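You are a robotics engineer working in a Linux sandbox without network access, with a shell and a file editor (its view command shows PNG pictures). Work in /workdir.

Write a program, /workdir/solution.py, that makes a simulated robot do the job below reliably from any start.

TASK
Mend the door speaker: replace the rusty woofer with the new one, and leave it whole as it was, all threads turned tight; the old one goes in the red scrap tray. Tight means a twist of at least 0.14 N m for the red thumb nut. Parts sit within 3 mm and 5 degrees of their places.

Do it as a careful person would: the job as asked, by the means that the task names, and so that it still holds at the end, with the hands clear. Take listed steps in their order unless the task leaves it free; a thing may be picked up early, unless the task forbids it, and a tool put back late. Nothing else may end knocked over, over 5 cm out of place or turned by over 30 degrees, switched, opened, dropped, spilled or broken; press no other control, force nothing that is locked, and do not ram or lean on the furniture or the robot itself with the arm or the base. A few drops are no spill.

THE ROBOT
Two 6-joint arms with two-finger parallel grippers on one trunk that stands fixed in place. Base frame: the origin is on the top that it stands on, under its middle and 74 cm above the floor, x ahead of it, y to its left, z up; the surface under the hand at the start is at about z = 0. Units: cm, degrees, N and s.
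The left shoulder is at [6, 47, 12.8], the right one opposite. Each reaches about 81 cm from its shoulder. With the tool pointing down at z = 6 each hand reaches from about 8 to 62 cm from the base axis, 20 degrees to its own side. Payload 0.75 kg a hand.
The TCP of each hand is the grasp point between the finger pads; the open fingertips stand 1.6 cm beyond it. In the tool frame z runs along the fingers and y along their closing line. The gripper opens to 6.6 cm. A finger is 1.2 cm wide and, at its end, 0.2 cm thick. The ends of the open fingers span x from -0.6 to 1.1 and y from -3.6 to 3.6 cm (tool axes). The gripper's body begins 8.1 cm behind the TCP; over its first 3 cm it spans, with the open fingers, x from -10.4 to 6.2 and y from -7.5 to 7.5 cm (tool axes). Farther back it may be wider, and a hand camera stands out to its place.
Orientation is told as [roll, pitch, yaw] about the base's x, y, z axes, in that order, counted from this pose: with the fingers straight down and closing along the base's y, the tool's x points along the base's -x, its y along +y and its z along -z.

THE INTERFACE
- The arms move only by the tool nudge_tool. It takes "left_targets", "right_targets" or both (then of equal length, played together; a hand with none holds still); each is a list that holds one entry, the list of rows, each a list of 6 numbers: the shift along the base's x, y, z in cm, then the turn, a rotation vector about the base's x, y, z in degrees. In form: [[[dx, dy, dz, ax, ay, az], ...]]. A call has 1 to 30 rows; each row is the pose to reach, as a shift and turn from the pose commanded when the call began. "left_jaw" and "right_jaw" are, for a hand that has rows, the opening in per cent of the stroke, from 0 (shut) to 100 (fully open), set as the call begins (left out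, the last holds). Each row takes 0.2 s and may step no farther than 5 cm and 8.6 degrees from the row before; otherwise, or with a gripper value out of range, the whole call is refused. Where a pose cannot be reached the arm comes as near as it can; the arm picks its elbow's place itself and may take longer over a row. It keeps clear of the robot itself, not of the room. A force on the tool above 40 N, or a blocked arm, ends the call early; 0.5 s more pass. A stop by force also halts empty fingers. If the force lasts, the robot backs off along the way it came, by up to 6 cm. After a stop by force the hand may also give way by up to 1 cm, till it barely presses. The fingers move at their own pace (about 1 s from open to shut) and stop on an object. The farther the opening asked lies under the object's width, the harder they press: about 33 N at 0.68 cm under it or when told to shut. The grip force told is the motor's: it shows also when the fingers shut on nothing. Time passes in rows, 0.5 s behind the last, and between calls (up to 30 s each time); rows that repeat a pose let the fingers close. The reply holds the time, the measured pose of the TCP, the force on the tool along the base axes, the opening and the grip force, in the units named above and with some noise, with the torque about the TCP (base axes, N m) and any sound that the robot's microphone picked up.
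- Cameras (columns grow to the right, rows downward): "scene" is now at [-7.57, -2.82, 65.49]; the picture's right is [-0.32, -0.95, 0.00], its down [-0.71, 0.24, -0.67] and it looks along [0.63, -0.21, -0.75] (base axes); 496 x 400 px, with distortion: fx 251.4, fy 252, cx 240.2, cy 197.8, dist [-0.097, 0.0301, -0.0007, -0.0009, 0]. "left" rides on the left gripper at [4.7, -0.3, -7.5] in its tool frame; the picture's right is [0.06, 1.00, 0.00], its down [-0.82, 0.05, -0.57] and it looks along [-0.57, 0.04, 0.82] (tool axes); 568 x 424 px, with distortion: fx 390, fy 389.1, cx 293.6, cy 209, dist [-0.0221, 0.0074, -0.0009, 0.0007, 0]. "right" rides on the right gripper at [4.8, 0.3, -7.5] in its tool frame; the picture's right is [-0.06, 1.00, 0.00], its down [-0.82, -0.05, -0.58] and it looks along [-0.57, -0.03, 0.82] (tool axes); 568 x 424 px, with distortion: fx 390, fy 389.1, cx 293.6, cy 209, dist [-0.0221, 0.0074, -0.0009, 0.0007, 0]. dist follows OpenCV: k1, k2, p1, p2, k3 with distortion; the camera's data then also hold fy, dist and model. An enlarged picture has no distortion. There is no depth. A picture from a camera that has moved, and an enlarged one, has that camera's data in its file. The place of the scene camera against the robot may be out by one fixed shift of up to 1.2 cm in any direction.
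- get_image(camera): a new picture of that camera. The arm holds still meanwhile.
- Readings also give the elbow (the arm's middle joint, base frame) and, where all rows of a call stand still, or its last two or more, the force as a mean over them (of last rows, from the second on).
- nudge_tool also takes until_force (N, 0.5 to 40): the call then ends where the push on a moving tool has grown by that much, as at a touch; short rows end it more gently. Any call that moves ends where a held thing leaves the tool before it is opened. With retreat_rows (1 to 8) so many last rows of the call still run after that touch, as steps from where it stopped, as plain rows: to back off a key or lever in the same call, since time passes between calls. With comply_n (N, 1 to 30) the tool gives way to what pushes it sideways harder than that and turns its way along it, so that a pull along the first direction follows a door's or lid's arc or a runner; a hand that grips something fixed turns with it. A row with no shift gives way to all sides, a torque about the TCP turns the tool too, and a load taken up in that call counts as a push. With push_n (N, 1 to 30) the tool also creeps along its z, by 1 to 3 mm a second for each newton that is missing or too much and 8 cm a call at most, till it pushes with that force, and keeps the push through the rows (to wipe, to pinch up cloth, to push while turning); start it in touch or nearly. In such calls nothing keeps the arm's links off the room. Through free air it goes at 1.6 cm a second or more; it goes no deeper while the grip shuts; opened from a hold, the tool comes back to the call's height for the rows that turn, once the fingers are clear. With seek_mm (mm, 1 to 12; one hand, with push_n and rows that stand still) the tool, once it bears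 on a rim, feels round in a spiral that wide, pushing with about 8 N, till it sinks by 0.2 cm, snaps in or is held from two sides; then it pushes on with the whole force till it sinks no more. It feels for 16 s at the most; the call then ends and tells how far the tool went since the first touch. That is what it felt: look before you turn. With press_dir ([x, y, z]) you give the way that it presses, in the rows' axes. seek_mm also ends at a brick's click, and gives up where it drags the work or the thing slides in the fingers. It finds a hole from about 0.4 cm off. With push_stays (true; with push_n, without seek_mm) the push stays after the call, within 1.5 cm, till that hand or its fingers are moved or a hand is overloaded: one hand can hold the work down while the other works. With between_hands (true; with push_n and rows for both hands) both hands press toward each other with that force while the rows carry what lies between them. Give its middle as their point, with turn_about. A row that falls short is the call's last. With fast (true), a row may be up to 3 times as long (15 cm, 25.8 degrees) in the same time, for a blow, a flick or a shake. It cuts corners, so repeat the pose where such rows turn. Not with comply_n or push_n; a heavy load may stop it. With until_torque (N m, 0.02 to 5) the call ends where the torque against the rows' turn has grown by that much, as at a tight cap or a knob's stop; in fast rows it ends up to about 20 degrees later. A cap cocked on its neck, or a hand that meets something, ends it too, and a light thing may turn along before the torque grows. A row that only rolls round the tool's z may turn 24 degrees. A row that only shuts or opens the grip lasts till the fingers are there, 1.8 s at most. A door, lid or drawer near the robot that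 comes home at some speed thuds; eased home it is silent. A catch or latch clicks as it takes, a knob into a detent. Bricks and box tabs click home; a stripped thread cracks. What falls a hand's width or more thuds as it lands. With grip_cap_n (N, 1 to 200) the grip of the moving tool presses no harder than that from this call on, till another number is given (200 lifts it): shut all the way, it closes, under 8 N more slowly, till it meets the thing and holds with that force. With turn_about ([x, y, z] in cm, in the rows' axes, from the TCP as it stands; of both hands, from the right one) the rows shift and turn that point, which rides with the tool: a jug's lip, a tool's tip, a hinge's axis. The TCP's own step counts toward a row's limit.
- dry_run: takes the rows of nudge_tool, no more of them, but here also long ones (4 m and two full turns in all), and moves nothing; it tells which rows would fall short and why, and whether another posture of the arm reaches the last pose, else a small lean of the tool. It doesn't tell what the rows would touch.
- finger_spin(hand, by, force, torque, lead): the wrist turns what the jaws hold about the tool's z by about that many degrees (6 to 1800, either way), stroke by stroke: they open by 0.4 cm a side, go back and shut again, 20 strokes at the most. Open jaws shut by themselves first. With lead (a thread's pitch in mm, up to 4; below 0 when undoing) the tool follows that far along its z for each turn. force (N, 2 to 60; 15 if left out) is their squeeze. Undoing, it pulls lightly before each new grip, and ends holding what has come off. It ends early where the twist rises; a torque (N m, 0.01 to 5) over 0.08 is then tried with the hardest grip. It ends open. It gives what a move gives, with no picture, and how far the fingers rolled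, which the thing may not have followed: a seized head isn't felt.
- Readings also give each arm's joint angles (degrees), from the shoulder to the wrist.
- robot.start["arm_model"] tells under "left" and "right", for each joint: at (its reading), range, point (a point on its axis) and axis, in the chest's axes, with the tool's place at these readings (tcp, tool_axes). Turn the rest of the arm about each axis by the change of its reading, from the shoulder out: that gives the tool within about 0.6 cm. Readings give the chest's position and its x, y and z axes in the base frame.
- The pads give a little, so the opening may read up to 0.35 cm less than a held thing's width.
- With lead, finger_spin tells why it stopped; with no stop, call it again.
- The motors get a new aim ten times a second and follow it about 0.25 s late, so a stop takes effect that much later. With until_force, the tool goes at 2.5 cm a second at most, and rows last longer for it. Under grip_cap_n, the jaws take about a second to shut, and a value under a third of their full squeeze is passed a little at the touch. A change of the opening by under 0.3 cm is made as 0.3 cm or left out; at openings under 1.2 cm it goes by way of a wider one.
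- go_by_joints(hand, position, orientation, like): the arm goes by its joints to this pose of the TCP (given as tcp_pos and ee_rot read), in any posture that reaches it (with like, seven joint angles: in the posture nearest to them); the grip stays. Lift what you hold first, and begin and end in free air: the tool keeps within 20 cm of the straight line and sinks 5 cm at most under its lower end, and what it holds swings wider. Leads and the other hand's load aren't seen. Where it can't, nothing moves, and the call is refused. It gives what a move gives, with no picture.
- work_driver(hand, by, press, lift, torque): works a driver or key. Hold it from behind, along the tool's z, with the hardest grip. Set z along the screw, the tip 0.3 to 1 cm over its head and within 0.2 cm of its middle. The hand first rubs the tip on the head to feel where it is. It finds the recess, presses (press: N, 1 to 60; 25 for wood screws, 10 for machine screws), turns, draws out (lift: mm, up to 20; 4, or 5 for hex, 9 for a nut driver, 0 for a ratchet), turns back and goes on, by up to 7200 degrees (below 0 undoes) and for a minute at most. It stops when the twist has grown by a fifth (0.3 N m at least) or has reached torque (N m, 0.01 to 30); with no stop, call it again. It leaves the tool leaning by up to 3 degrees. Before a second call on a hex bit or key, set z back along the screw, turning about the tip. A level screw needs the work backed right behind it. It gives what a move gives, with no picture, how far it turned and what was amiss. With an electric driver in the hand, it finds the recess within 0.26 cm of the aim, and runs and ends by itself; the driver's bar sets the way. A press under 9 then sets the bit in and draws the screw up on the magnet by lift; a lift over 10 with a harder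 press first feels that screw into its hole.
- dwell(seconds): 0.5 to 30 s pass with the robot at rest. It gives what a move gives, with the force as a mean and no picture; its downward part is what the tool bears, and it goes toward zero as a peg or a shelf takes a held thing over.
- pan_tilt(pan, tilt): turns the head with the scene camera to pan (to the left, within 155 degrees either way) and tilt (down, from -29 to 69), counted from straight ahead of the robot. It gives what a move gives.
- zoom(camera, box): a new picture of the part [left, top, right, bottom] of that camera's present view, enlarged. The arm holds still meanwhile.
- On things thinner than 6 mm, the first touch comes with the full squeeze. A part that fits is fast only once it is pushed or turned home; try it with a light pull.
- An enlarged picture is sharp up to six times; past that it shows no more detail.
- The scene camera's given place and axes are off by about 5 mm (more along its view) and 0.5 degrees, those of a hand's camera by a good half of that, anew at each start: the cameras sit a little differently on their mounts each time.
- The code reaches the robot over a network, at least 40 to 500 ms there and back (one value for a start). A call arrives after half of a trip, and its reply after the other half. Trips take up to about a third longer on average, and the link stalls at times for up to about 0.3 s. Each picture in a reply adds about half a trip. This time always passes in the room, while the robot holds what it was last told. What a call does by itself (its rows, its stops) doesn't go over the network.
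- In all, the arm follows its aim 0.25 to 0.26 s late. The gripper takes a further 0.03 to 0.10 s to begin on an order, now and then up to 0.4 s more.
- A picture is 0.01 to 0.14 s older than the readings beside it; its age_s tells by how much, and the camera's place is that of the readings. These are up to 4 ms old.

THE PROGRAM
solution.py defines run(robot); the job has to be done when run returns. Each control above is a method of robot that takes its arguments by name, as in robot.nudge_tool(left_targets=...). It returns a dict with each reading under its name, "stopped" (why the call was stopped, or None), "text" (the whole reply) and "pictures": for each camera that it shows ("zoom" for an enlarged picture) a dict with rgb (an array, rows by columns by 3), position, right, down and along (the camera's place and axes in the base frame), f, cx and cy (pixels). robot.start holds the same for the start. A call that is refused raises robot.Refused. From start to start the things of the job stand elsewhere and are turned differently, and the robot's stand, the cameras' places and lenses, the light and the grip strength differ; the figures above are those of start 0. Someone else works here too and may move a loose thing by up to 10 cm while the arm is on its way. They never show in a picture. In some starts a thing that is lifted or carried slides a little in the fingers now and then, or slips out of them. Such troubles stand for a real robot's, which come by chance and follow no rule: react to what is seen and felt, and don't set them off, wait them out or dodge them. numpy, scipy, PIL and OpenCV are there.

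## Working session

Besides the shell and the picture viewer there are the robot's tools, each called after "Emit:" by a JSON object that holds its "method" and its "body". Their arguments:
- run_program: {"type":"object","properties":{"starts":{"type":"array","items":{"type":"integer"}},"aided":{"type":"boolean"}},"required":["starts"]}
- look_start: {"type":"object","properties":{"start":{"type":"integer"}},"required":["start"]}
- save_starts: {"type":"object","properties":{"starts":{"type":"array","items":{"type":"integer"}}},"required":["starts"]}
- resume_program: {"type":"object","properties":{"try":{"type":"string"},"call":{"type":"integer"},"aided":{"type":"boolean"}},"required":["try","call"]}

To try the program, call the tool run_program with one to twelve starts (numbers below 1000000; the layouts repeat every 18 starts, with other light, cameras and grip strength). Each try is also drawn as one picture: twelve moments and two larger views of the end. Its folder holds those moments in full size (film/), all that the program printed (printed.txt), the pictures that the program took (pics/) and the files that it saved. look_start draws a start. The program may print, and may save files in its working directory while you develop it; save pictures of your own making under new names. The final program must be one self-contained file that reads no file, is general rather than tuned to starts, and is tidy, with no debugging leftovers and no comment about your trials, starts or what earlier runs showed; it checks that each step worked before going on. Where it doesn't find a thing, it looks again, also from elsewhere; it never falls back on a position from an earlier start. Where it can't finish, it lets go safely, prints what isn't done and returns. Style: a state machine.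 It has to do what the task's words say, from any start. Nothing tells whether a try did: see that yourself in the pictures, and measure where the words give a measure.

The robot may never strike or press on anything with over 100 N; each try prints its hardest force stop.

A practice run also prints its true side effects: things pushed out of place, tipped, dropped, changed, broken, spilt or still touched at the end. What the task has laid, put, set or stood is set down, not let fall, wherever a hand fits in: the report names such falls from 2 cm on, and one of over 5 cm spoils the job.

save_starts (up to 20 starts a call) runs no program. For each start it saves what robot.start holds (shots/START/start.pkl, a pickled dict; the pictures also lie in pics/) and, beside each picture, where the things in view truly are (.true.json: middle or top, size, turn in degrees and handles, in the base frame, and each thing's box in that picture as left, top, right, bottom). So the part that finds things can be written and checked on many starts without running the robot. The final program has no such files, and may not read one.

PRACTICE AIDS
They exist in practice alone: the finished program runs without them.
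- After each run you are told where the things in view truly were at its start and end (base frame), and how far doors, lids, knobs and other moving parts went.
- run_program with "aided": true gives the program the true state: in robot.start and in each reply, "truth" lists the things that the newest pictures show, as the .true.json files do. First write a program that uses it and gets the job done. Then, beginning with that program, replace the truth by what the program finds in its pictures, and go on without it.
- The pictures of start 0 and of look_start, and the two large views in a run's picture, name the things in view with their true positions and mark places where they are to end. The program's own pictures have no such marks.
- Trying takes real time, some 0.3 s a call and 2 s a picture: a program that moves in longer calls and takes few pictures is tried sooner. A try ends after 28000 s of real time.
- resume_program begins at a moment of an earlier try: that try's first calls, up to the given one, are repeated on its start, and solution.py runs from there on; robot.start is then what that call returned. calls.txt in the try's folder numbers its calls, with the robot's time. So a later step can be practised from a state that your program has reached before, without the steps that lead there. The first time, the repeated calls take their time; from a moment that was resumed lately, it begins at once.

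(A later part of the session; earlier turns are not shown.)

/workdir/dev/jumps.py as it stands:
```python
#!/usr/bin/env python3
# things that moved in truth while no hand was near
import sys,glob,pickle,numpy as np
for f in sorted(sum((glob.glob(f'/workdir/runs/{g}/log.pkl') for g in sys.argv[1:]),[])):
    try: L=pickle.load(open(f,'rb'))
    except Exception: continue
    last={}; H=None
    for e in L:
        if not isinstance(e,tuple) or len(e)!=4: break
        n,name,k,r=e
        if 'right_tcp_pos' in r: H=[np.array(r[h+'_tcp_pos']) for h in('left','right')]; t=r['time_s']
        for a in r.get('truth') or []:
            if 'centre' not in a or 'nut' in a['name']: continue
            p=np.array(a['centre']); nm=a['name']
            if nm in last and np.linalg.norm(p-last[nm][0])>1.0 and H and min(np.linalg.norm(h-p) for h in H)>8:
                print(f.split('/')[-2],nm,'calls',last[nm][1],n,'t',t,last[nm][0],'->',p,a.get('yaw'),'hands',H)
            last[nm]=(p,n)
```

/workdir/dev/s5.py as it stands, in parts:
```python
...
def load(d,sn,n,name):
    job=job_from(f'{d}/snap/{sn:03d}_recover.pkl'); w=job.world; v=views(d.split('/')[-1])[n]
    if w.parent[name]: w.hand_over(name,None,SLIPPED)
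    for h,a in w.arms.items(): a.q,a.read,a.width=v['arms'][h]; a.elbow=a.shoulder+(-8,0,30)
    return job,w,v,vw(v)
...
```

```bash
cd /workdir; sed -n '/INJECT close/,$p' runs/034_start59/out.txt | grep -v "miss" | sed 's/  */ /g' | cut -c1-250 | head -24; grep -E "INJECT|TRUTH" runs/034_start61/out.txt | cut -c1-330 | head -8; python3 dev/jumps.py '034_start61' | cut -c1-130; ls runs/034_start59/film
```

```text
INJECT close cover at [ 20.68 -16.56 10.39] call 565
 566 t896.2 nudge_ r {'rows': 4, 'to': [0.0, 0.0, 0.0, 0.0, 0.0, 0.0], 'right_jaw': 39.848484848484844} p [21.19, -16.0, 18.45] [-2.4, -0.7, 89.2] F [-3.6, -5.5, -3.6] Tz 0.0 w 2.65 0.1 
 567 t897.8 nudge_ r {'rows': 5, 'to': [0.0, 0.0, 3.0, 0.0, 0.0, 0.0]} p [21.23, -15.89, 21.09] [-2.2, -0.2, 89.2] F [-3.1, -4.7, -5.2] Tz -0.05 w 2.65 0.2 
 568 t899.8 nudge_ r {'rows': 6, 'to': [0.0, 0.0, 0.0, 0.0, 0.0, 0.0], 'right_jaw': 0.0} p [21.27, -15.88, 21.13] [-2.2, -0.3, 89.2] F [-0.8, -1.3, -3.9] Tz 0.02 w 0.0 23.1 
SETBACK close Trouble('injected drop') call 568
=== recover call 568 t 899.8 offsets [-0.31 -0.17 0.05 1.29 1.76 -0.91] [ 0.62 0.57 -0.26 -3.13 2.79 0.7 ]
 569 t901.0 nudge_ r {'rows': 3, 'to': [0.07, 0.15, 2.76, -0.61, 0.28, 0.04]} p [21.3, -15.82, 24.22] [-2.2, -0.3, 89.2] F [-4.1, -8.9, -6.3] Tz -0.01 w 0.0 23.3 
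 570 t906.2 nudge_ r {'rows': 23, 'to': [6.42, -26.46, 4.43, 2.84, 0.36, -90.3]} p [27.71, -42.1, 28.88] [-0.7, -2.0, -0.9] F [-5.3, 0.4, -5.3] Tz 0.01 w 0.0 23.3 
SEARCH 572 scene cover True [ 27.47 -13.89 0.96 15.49 -16.02 -89.66]
TRUTH recovered [('new woofer', [28.3, -15.4, 6.7], -91.0, 0), ('ed thumb nut', [28.2, -22.3, 5.8], -18.0, 0), ('splash cover', [0.9, -17.5, 3.8], -81.0, 180), ('rusty woofer', [33.3, -39.3, 4.0], -91.0, 0), ('d scrap tray', [32.8, -39.1, 2.6], -90.0
=== close call 573 t 906.2 offsets [-0.31 -0.17 0.05 1.29 1.76 -0.91] [ 0.62 0.57 -0.26 -3.13 2.79 0.7 ]
 574 t926.9 nudge_ r {'rows': 26, 'to': [-4.34, 29.35, -14.46, -17.28, -16.38, 89.4], 'right_jaw': 60.6060606060606} p [23.46, -13.28, 14.21] [-21.4, -1.2, 89.6] F [-2.7, -8.2, -2.4] Tz -0.12 w 4.02 0.0 
 575 t927.9 nudge_ r {'rows': 2, 'to': [-0.24, -0.2, -1.47, -0.54, 0.25, -0.07], 'right_jaw': 60.6060606060606} p [23.32, -13.03, 13.19] [-21.3, -1.4, 89.9] F [1.1, 2.1, 4.7] Tz -0.09 w 4.02 0.1 
 see 576 right cover: ok 72/81 d[ 1.09 -1.12 -0.99 -18.61 -0.34 -0.35] 70/77 d[ 1.76 -0.86 -0.29 -19.01 -0.36 -0.33] -> [ 26.79 -14.92 -0.3 0.81 -1.56 -91.09]
 577 t930.3 nudge_ r {'rows': 7, 'to': [3.82, -0.3, 0.81, 4.82, 14.64, 1.06]} p [26.88, -13.53, 13.53] [-6.8, -5.4, 90.2] F [-5.6, -8.9, -2.3] Tz -0.02 w 4.02 0.1 
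 578 t931.5 nudge_ r {'rows': 3, 'to': [-0.02, -0.87, -0.92, -4.73, 3.41, -1.1]} p [26.85, -14.39, 12.65] [-3.3, -1.0, 88.9] F [-5.0, -7.8, -3.8] Tz 0.01 w 4.02 0.0 
 579 t933.1 nudge_ r {'rows': 5, 'to': [0.02, -0.3, -2.93, -1.08, 0.16, -0.18]} p [27.08, -14.4, 10.56] [-3.5, -0.6, 88.7] F [0.0, 0.8, 14.7] Tz 0.01 w 3.98 0.0 
 see 580 right cover: ok 35/66 d[ 0.09 0.03 -0.11 0.18 -0.42 -0.17] 52/63 d[-0.06 0.39 -0.26 1.19 0.3 0.26] -> [ 27.2 -14.89 -0.49 1.88 -2.2 -90.84]
 581 t934.8 nudge_ r {'rows': 6, 'to': [0.09, 0.03, -3.01, 0.09, -0.83, 0.69]} p [27.03, -14.4, 10.56] [-4.9, -2.0, 88.4] F [-1.7, -2.5, -0.8] Tz 0.04 w 4.02 0.1 stopped in row 5 (right hand): the force on the tool passed its limit at 54 N (the readi
 > stops so far: 1, the hardest at 54 N | stopped in row 5 (right hand): the force on the tool passed its limit at 54 N (the readings are from after the stop); the commanded pose is now the measured one
SETBACK close Trouble('stopped in row 5 (right hand): the force on the tool passed its limit at 54 N (the readings are from after the stop); the commanded pose is now the measured one') call 581
=== recover call 581 t 934.8 offsets [-0.35 -0.16 0.01 1.28 1.78 -0.93] [ 0.6 0.62 -0.34 -3.14 2.8 0.65]
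 582 t935.6 nudge_ r {'rows': 1, 'to': [0.0, 0.0, 0.0, 0.0, 0.0, 0.0]} p [27.03, -14.4, 10.56] [-4.9, -2.0, 88.4] F [-1.6, -1.9, -0.4] Tz 0.0 w 4.02 0.1 
 > stops so far: 1, the hardest at 54 N
INJECT park_cover cover at [ 33.79 -10.23  10.53] call 90
TRUTH recovered [('new woofer', [15.1, 2.4, 2.4], 90.0, 0), ('splash cover', [33.8, -9.9, 8.2], -90.0, 0), ('d scrap tray', [37.8, -34.1, 2.6], -90.0, 0), ('eaker baffle', [33.8, -9.9, 3.5], -90.0, 0)]
INJECT scrap rusty woofer at [ 35.45 -20.91   8.56] call 291
TRUTH recovered [('new woofer', [15.1, 2.4, 2.4], 90.0, 0), ('ed thumb nut', [28.9, -16.9, 5.6], 3.0, 0), ('splash cover', [13.5, -17.7, 3.8], -89.0, 0), ('rusty woofer', [34.5, -29.9, 5.4], -107.0, 11), ('d scrap tray', [37.8, -34.1, 2.6], -90.0, 0), ('eaker baffle', [33.6, -10.0, 3.5], -89.0, 0)]
INJECT seat new woofer at [31.78 -9.31  8.54] call 351
TRUTH recovered [('new woofer', [33.2, -9.3, 7.3], -111.0, 19), ('ed thumb nut', [28.9, -17.2, 5.4], -46.0, 90), ('splash cover', [13.5, -17.7, 3.8], -89.0, 0), ('rusty woofer', [38.1, -34.4, 4.0], -109.0, 0), ('d scrap tray', [37.8, -34.1, 2.6], -90.0, 0), ('eaker baffle', [33.6, -10.0, 3.5], -89.0, 0)]
TRUTH recovered [('new woofer', [33.6, -10.0, 6.7], -90.0, 0), ('ed thumb nut', [28.9, -17.2, 5.4], -46.0, 90), ('splash cover', [13.5, -17.7, 3.8], -89.0, 0), ('rusty woofer', [38.1, -34.4, 4.0], -109.0, 0), ('d scrap tray', [37.8, -34.1, 2.6], -90.0, 0), ('eaker baffle', [33.6, -10.0, 3.5], -89.0, 0)]
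TRUTH recovered [('new woofer', [33.6, -10.0, 6.7], -90.0, 0), ('ed thumb nut', [28.9, -17.2, 5.4], -46.0, 90), ('splash cover', [13.5, -17.7, 3.8], -89.0, 0), ('rusty woofer', [38.1, -34.4, 4.0], -109.0, 0), ('d scrap tray', [37.8, -34.1, 2.6], -90.0, 0), ('eaker baffle', [33.6, -10.0, 3.5], -89.0, 0)]
034_start61 grey splash cover calls 90 91 t 158.0 [33.9 -9.8 14.2] -> [33.8 -9.9  8.2] -90.0 hands [array([26.76, 42.87, 28.52]), 
034_start61 rusty woofer calls 292 293 t 509.4 [ 34.9 -21.7   7.1] -> [ 34.4 -24.5   6.4] -94.0 hands [array([26.59, 42.98, 28.98]
034_start61 rusty woofer calls 293 294 t 510.2 [ 34.4 -24.5   6.4] -> [ 34.5 -25.8   6.1] -94.0 hands [array([26.59, 42.98, 28.98]
034_start61 rusty woofer calls 294 295 t 511.4 [ 34.5 -25.8   6.1] -> [ 34.5 -27.4   5.8] -95.0 hands [array([26.59, 42.98, 28.98]
034_start61 rusty woofer calls 295 296 t 513.5 [ 34.5 -27.4   5.8] -> [ 34.5 -29.1   5.5] -100.0 hands [array([26.59, 42.98, 28.98
00_0s.png
01_71s.png
02_178s.png
03_362s.png
04_481s.png
05_550s.png
06_677s.png
07_737s.png
08_842s.png
09_887s.png
10_944s.png
11_1022s.png
```

View /workdir/runs/034_start59/film.png

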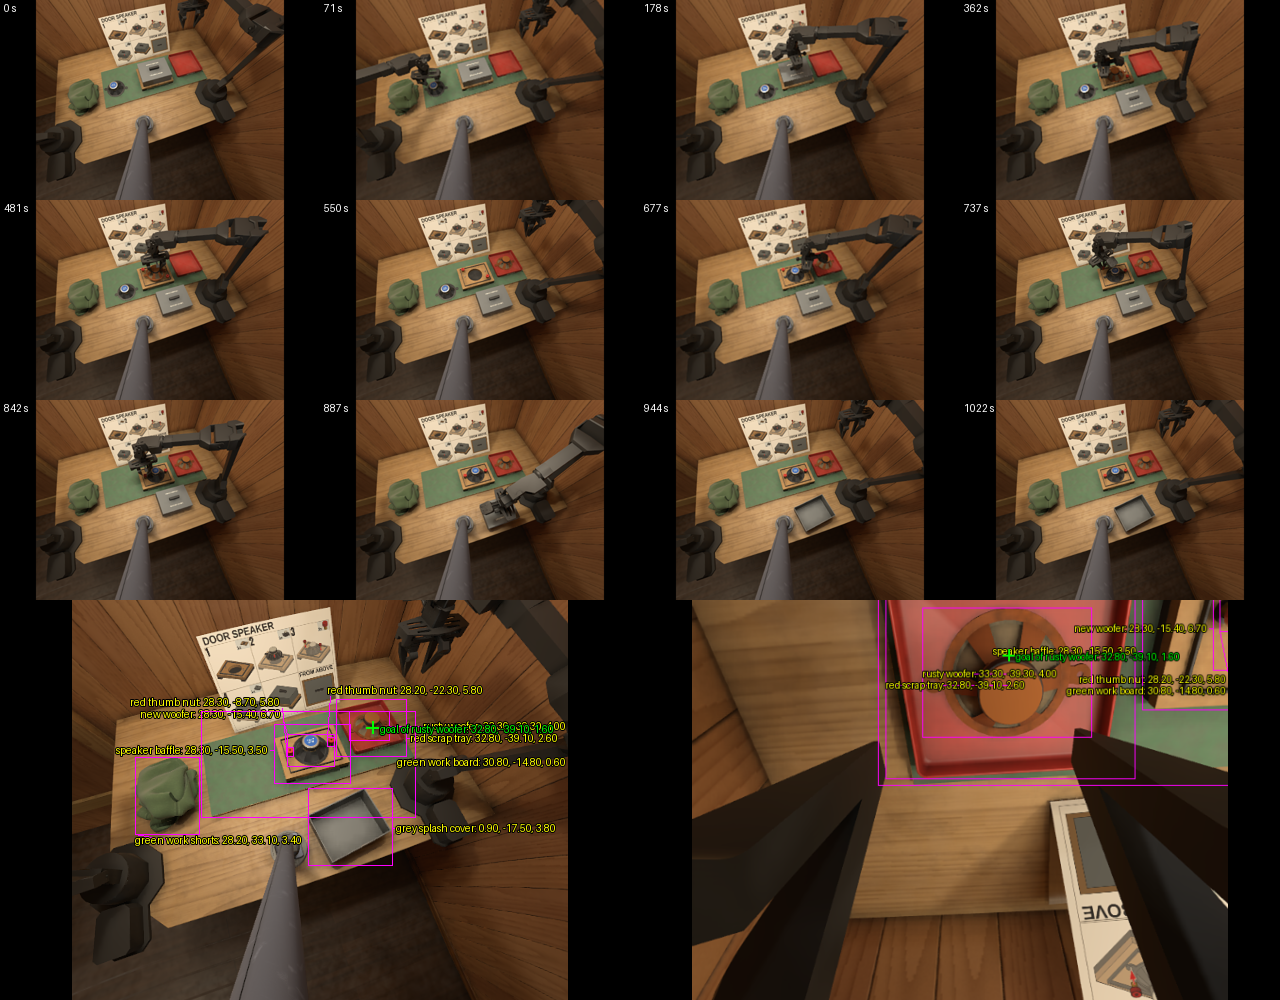

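```bash
cd /workdir; cat > dev/slips.py <<'P'
import sys,glob,pickle,re,numpy as np
for g in sys.argv[1:]:
  for d in sorted(glob.glob('/workdir/runs/'+g)):
    try: L=[x for x in pickle.load(open(d+'/log.pkl','rb')) if 'right_tcp_pos' in x[3]]
    except Exception: continue
    states=[(int(l.split()[3]),l.split()[1]) for l in open(d+'/out.txt') if l.startswith('===')]
    for i,(n,name,k,r) in enumerate(L):
        if r['stopped'] and 'left the tool' in r['stopped']:
            h='left' if 'left hand' in r['stopped'] else 'right'; st=[s for c,s in states if c<n][-1]
            j=max(m for m in range(i) if L[m][2].get(h+'_jaw')==0); p0=np.array(L[j][3][h+'_tcp_pos']); p=np.array(r[h+'_tcp_pos'])
            after=[(a['name'][-12:],a['centre'],a.get('tilt')) for a in L[min(i+2,len(L)-1)][3].get('truth') or [] if 'centre' in a and np.hypot(*(np.array(a['centre'])-p)[:2])<7 and 'board' not in a['name'] and 'baffle' not in a['name'] and 'tray' not in a['name']]
            print(d[-11:],n,st,'moved',(p-p0).round(1),'dt',round(r['time_s']-L[j][3]['time_s']),'w',L[j][3][h+'_grip_width'],after[:2])
P
python3 dev/slips.py '029*' '03*'
```

```text
030_start26 48 fetch moved [-0.7 -0.2  6.7] dt 5 w 5.44 [('new woofer', [31.3, 10.2, 3.6], 0)]
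031_start28 45 fetch moved [ 0.2 -0.1  2.2] dt 2 w 5.44 [('new woofer', [39.4, 12.3, 3.6], 0)]
031_start36 310 scrap moved [-0.9 -3.6  3.6] dt 6 w 5.39 [('rusty woofer', [38.5, -37.3, 4.0], 0)]
031_start38 92 park_cover moved [-0.  -0.1  6. ] dt 22 w 1.33 [('splash cover', [32.6, -14.1, 8.7], 3), ('rusty woofer', [33.6, -15.0, 6.7], 0)]
032_start48 540 close moved [ 1.8  0.1 10.7] dt 7 w 1.34 [('splash cover', [9.3, -21.3, 4.4], 4)]
033_start45 276 scrap moved [-0.  -3.3  3.6] dt 7 w 5.45 [('rusty woofer', [37.9, -39.2, 4.0], 0)]
033_start54 372 seat moved [ 6.3 -6.5  8. ] dt 9 w 5.45 [('new woofer', [17.3, 1.8, 3.1], 6)]
033_start55 82 recover moved [ 0.1 -0.2  2.1] dt 5 w 1.34 [('splash cover', [28.7, -15.7, 8.4], 2)]
033_start58 265 scrap moved [0.1 0.2 2.6] dt 2 w 5.45 [('rusty woofer', [28.6, -15.0, 6.7], 0)]
033_start58 564 close moved [0.  0.  1.5] dt 2 w 1.34 [('new woofer', [28.5, -15.2, 6.7], 0), ('splash cover', [28.4, -15.1, 8.2], 0)]
033_start59 85 park_cover moved [-0.  -0.3  6.4] dt 19 w 1.33 [('splash cover', [27.7, -14.3, 8.7], 3), ('rusty woofer', [28.6, -15.2, 6.7], 0)]
033_start60 92 park_cover moved [-0.1  0.1  6.2] dt 22 w 1.34 [('splash cover', [33.8, -14.3, 8.4], 2)]
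033_start60 134 park_cover moved [-0.   0.   1.6] dt 2 w 1.34 [('splash cover', [19.0, -14.4, 6.1], 20)]
034_start59 318 seat moved [ 0.4 -1.3  6.6] dt 6 w 5.42 [('new woofer', [23.7, 5.2, 3.6], 0)]
```

```bash
cd /workdir; ls; wc -l src/*.py; cat src/e_belief.py
```

```text
dev
pics
runs
shots
solution.py
src
src_029
src_030
src_032
start0
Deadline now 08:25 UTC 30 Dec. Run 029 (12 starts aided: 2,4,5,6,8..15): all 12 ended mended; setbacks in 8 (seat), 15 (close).
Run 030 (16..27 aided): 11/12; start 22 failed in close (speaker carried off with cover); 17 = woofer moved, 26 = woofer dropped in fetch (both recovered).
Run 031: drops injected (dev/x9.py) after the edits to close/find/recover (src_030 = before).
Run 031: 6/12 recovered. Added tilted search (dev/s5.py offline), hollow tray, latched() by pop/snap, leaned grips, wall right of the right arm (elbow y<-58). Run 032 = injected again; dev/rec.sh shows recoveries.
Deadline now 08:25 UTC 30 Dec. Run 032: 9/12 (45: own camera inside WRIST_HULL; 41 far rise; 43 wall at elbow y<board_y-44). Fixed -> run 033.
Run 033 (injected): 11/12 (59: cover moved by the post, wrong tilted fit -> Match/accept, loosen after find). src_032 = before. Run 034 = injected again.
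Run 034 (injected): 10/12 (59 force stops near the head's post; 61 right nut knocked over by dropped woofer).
   77 src/a_geometry.py
  134 src/b_shapes.py
  154 src/c_vision.py
  218 src/d_arm.py
  255 src/e_belief.py
  387 src/f_job.py
  302 src/g_job.py
 1527 total


# ---------------------------------------------------------------- where things are

FIRM = np.zeros(6)
LEVEL = np.eye(3)
TILTS = [turn((*tilt, 0)) for tilt in (*disc(9, n=6), *disc(19, n=12), *disc(30, n=14))]
Match = namedtuple('Match', 'score start end doubt fit')


def lying(shift, spin):
    """Doubt about a thing that stands on something level."""
    return np.array([shift, shift, 0.02, 0.05, 0.05, spin])


def best_of(scored, count):
    return sorted(scored, key=lambda pair: -pair[0])[:count]


class Belief:
    """Cameras, hands and things as a tree of frames, with the joint covariance of their errors."""
    PLAY = np.array([0.06, 0.06, 0.06, 0.15, 0.15, 0.15])
    ENOUGH = 0.55            # share of a thing's edge points that must lie on edges

    def __init__(self, robot, arms):
        self.robot, self.arms = robot, arms
        self.joints = {side + ' joints': arm for side, arm in arms.items()}
        names = ['scene', *arms, *self.joints, *(arm.hand for arm in arms.values()), *SHAPES]
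        self.slot = {name: slice(6 * i, 6 * i + 6) for i, name in enumerate(names)}
        self.cov = np.zeros((6 * len(names),) * 2)
        self.parent, self.rest = {}, {}
        told = {name: View(name, picture).told for name, picture in robot.start['pictures'].items()}
        self.place('scene', None, told['scene'], (0.7, 0.7, 0.9, 0.5, 0.5, 0.5))
        for side, arm in arms.items():
            self.place(side + ' joints', None, np.eye(4), (1.2, 1.2, 1.2, 3.5, 3.5, 4.5))
            self.place(arm.hand, side + ' joints', np.eye(4), self.PLAY)
            self.place(side, arm.hand, inv(arm.read) @ told[side], (0.2, 0.2, 0.45, 0.3, 0.3, 0.3))

    # The filter

    def place(self, name, parent, pose, doubt):
        """Starts a frame afresh at a pose in its parent."""
        self.parent[name], self.rest[name] = parent, pose
        self.cov[self.slot[name]] = self.cov[:, self.slot[name]] = 0
        self.loosen(name, doubt)

    def hand_over(self, name, parent, doubt):
        """Lets a thing ride on another frame from now on."""
        self.place(name, parent, inv(self.pose(parent)) @ self.pose(name), doubt)

    def loosen(self, name, doubt):
        self.cov[self.slot[name], self.slot[name]] += np.diag(np.square(doubt))

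    def pose(self, name):
        if name is None:
            return np.eye(4)
        if name in self.joints:
            return self.joints[name].chain(self.joints[name].q + self.joints[name].offsets)[0]
        return self.pose(self.parent[name]) @ self.rest[name]

    def where(self, name):
        return self.pose(name)[:3, 3]

    def sway(self, name):
        """How each error in the filter moves a frame, as a twist about the base."""
        H = np.zeros((6, len(self.cov)))
        while name is not None:
            T = self.pose(name)
            if name in self.joints:
                arm = self.joints[name]
                H[:, self.slot[name]] = adjoint(frame(T[:3, 3])) @ arm.chain(arm.q + arm.offsets)[1]
            else:
                H[:, self.slot[name]] = adjoint(T)
            name = self.parent[name]
        return H

    def relative(self, name, other):
        return adjoint(inv(self.pose(name))) @ (self.sway(name) - self.sway(other))

    def accept(self, view, name, fit, rough=1):
        """Kalman update with a fit, if it is good enough; its weight is capped by what the shapes are true to."""
        if fit.share < self.ENOUGH:
            return False
        H, distance = self.relative(name, view.camera), norm(self.where(name) - self.where(view.camera))
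        floor = np.diag(np.r_[[0.015 + 0.0012 * distance] * 3, [0.12] * 3] ** 2) * rough ** 2
        gain = self.cov @ H.T @ inv(np.eye(6) + fit.weight @ (H @ self.cov @ H.T + floor))
        change = gain @ fit.pull
        self.cov -= gain @ fit.weight @ H @ self.cov
        self.cov = (self.cov + self.cov.T) / 2
        for other in self.rest:
            if other in self.joints:
                self.joints[other].offsets += change[self.slot[other]]
            else:
                self.rest[other] = self.rest[other] @ twist(change[self.slot[other]])
        for arm in self.arms.values():
            arm.play = self.rest[arm.hand]
        return True

    def age(self, arm):
        """What the joint model does not explain of a hand's pose changes as the arm moves."""
        kept, slot = np.exp(-0.03 - arm.travel / 15), self.slot[arm.hand]
        self.rest[arm.hand] = arm.play = twist(kept * gap(arm.play, np.eye(4)))
        self.cov[slot] *= kept
        self.cov[:, slot] *= kept
        self.loosen(arm.hand, self.PLAY * np.sqrt(1 - kept ** 2))
        arm.travel = 0.0

    # Looking

    def picture(self, camera, point=None, half=None):
        """A picture; with a point, one enlarged to half cm on either side of it."""
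        view = View(camera, self.robot.get_image(camera=camera)['pictures'][camera])
        for arm in self.arms.values():
            self.age(arm)
        view.aim = np.eye(4)
        if point is None:
            return view
        spot = put(inv(self.pose(camera)), point)
        extent = view.size / 2 * np.clip(2 * half * view.focal[0] / spot[2] / view.size[0], 1 / 6, 1)
        middle = view.pixel(spot).clip(extent, view.size - extent)
        corners = [int(v) for v in np.r_[middle - extent, middle + extent]]
        near = View(camera, self.robot.zoom(camera=camera, box=corners)['pictures']['zoom'])
        near.aim = inv(view.told) @ near.told
        return near

    def known(self):
        return [name for name in SHAPES if name in self.rest]

    def family(self, name):
        """A thing and those that sit fast on it."""
        return [name] + [n for n in self.known() if self.parent[n] == name]

    def parts(self, view, name, also=()):
        """What is fitted for a thing or a hand, and what may hide it, in the camera."""
        back, mine, others = inv(self.pose(view.camera) @ view.aim), [], []
        for arm in self.arms.values():
            T = back @ arm.tool()
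            shapes, into = (FINGERS, mine) if name == arm.hand else (FINGER_HULLS, others)
            into += [(WRIST_HULL, T)] + [(shapes[k], T @ flat(0, k * arm.width / 2, 0)) for k in BOTH]
            others += [(LINK_HULL, back @ aimed(arm.elbow, end)) for end in (arm.shoulder, put(arm.read, (0, 0, -20)))]
        family = list(dict.fromkeys([*self.family(name), *also])) if name in SHAPES else []
        mine += [(SHAPES[n], back @ self.pose(n)) for n in family]
        return mine, others + [(SHAPES[n], back @ self.pose(n)) for n in self.known() if n not in family]

    def see(self, view, name, slack=None):
        """Fits a thing where it is believed to be and, with slack, also near there. True if it shows."""
        mine, others = self.parts(view, name)
        H = self.relative(name, view.camera)
        cov = H @ self.cov @ H.T
        fit = view.fit(mine, others, cov)
        if slack is not None and fit.share < 0.9:
            wide = view.fit(mine, others, cov + np.diag(np.square(slack)))
            if wide.share >= self.ENOUGH and (fit.share < self.ENOUGH or wide.hits > 1.08 * fit.hits + 3):
                self.loosen(name, slack)
                fit = wide
        return self.accept(view, name, fit)

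    def glimpse(self, view, name, slack):
        """A thing's pose in this picture if it may have moved by slack, or None; the belief stays."""
        H = self.relative(name, view.camera)
        fit = view.fit(*self.parts(view, name), H @ self.cov @ H.T + np.diag(np.square(slack)))
        return self.pose(name) @ twist(fit.change) if fit.share >= self.ENOUGH else None

    def align(self, view):
        """Fits all things as one, for a camera whose place is still too vague to tell them apart."""
        mine, others = self.parts(view, 'baffle', self.known())
        H = self.relative('baffle', view.camera)
        fit = max((view.fit(mine, others, H @ self.cov @ H.T) for _ in range(3)), key=lambda fit: fit.hits)
        return self.accept(view, 'baffle', fit, rough=5)

    def label_upright(self, view):
        """Whether the longer line of print on the new woofer's label is on the side of its +y."""
        x, y = np.meshgrid(np.linspace(-1.4, 1.4, 57), np.linspace(-0.8, 0.8, 33))
        T = inv(self.pose(view.camera) @ view.aim) @ self.pose('new woofer')
        ink = tone(view.sample(view.soft, view.pixel(put(T, np.stack([x, y, 0 * x + 4.85], -1)))))[..., 1]
        return (np.abs(np.gradient(ink, axis=1)) * (np.abs(x) > 1.0) * y).sum() > 0

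    def corners(self, name):
        return put(self.pose(name), CORNERS[name])

    def distance(self, name, points, outline=np.zeros((1, 2))):
        """How far an outline about each of the points stays from a thing, seen from above."""
        return outside((rim(self.corners(name))[:, None] - outline).reshape(-1, 2), points)

    def floor(self, points, name):
        """The height of what a thing would stand on at these points."""
        height = np.full(len(points), 0.0 if name == 'board' else self.where('board')[2])
        for below, top in (('board', BOARD_TOP), ('tray', TRAY_FLOOR), ('baffle', BAFFLE_TOP)):
            if below == name:
                break
            if below in self.rest:
                height[self.distance(below, points) < 0] = self.pose(below)[2, 3] + top
        return height

    def likely(self, view, name, centre, radius, spacing, yaws, tilt, count):
        """The likeliest poses of a thing with this tilt on a grid about centre, as (score, pose)."""
        line = np.arange(-radius, radius + 0.01, spacing)
        spots = np.array([(x, y, 0) for x in line for y in line if np.hypot(x, y) <= radius]) + (*centre[:2], 0)
        downhill = tilt[:, 2] * (1, 1, 0)
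        floor = self.floor(spots + 0.85 * SIZES[name] * unit(downhill), name)
        spots[:, 2] = floor + 0.85 * SIZES[name] * norm(downhill)
        odds = np.ones(len(spots))
        if name != 'board' and not downhill.any():
            odds[self.distance('board', spots) > 0] = 0.8
        for other in self.known() if name in SMALL else ():
            if other != name and other in (*SMALL, 'cover') and self.where(other)[2] < 8:
                odds[self.distance(other, spots) < -0.3] = 0
        middle = spots.mean(0)
        shifts = (spots - middle) @ (self.pose(view.camera) @ view.aim)[:3, :3]
        scores, best = np.zeros((len(yaws), len(spots))), []
        for i, yaw in enumerate(yaws):
            self.place(name, None, frame(middle, tilt @ turn((0, 0, yaw))), FIRM)
            scores[i] = view.sweep(self.parts(view, name)[0], shifts, spacing) * odds
        for _ in range(count):
            i, j = np.unravel_index(scores.argmax(), scores.shape)
            best.append((scores[i, j], frame(spots[j], tilt @ turn((0, 0, yaws[i])))))
            scores[:, norm(spots - spots[j], axis=1) < 3 * spacing] = 0
        return best

    def try_pose(self, view, name, pose, doubt):
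        self.place(name, None, pose, doubt)
        H, (mine, others) = self.relative(name, view.camera), self.parts(view, name)
        fit = view.fit(mine, others, H @ self.cov @ H.T)
        shows = fit.hits > 0.3 * len(view.edges(mine, [])[0])
        return Match(fit.hits * fit.share * shows, pose, pose @ twist(fit.change), doubt, fit)

    def match(self, view, name, poses, doubt):
        """Fits a thing from each of these poses on, and once more from where it showed best."""
        tries = best_of([self.try_pose(view, name, pose, doubt) for pose in poses], 1)
        return best_of(tries + [self.try_pose(view, name, tries[0].end, doubt)], 1)[0]

    def search(self, view, name, centre, radius, fallen=False):
        """Looks for a thing standing within radius of centre or, if fallen, leaning near it. True if it is found."""
        before = self.parent.get(name), self.rest.get(name), self.cov.copy()
        size = SIZES[name]
        spacing = np.clip(min(size / 7, radius / 8), 0.4, 2.5)
        yaws = np.linspace(-90, 90, int(np.pi * size / spacing), endpoint=False) if size > 2 else np.zeros(1)
        yaws += yaw_of(self.pose(name)) if name in self.rest else -90
        doubt = lying(spacing, 90 / len(yaws) if size > 2 else 0)
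        places = best_of([self.likely(view, name, pose[:3, 3], 1.25 * spacing, spacing / 2.5, yaws, LEVEL, 1)[0]
                          for _, pose in self.likely(view, name, centre, radius, spacing, yaws, LEVEL, 30)], 3)
        best = self.match(view, name, [pose for _, pose in places], doubt)
        if fallen:
            doubt = doubt + (0, 0, 1, 5, 5, 0)
            places += best_of([self.likely(view, name, centre, 7, 0.5, yaws, tilt, 1)[0] for tilt in TILTS], 10)
            rough = self.match(view, name, [pose for _, pose in places], doubt).end
            leaning = self.match(view, name, [rough @ flat(0, 0, 0, yaw) for yaw in range(-90, 90, 10)], doubt / 2)
            best = leaning if leaning.score > 1.05 * best.score else best
        self.place(name, None, best.start, best.doubt)
        if best.score and self.accept(view, name, best.fit):
            return True
        self.parent[name], self.rest[name], self.cov = before
        if self.rest[name] is None:
            del self.rest[name]
        return False
```

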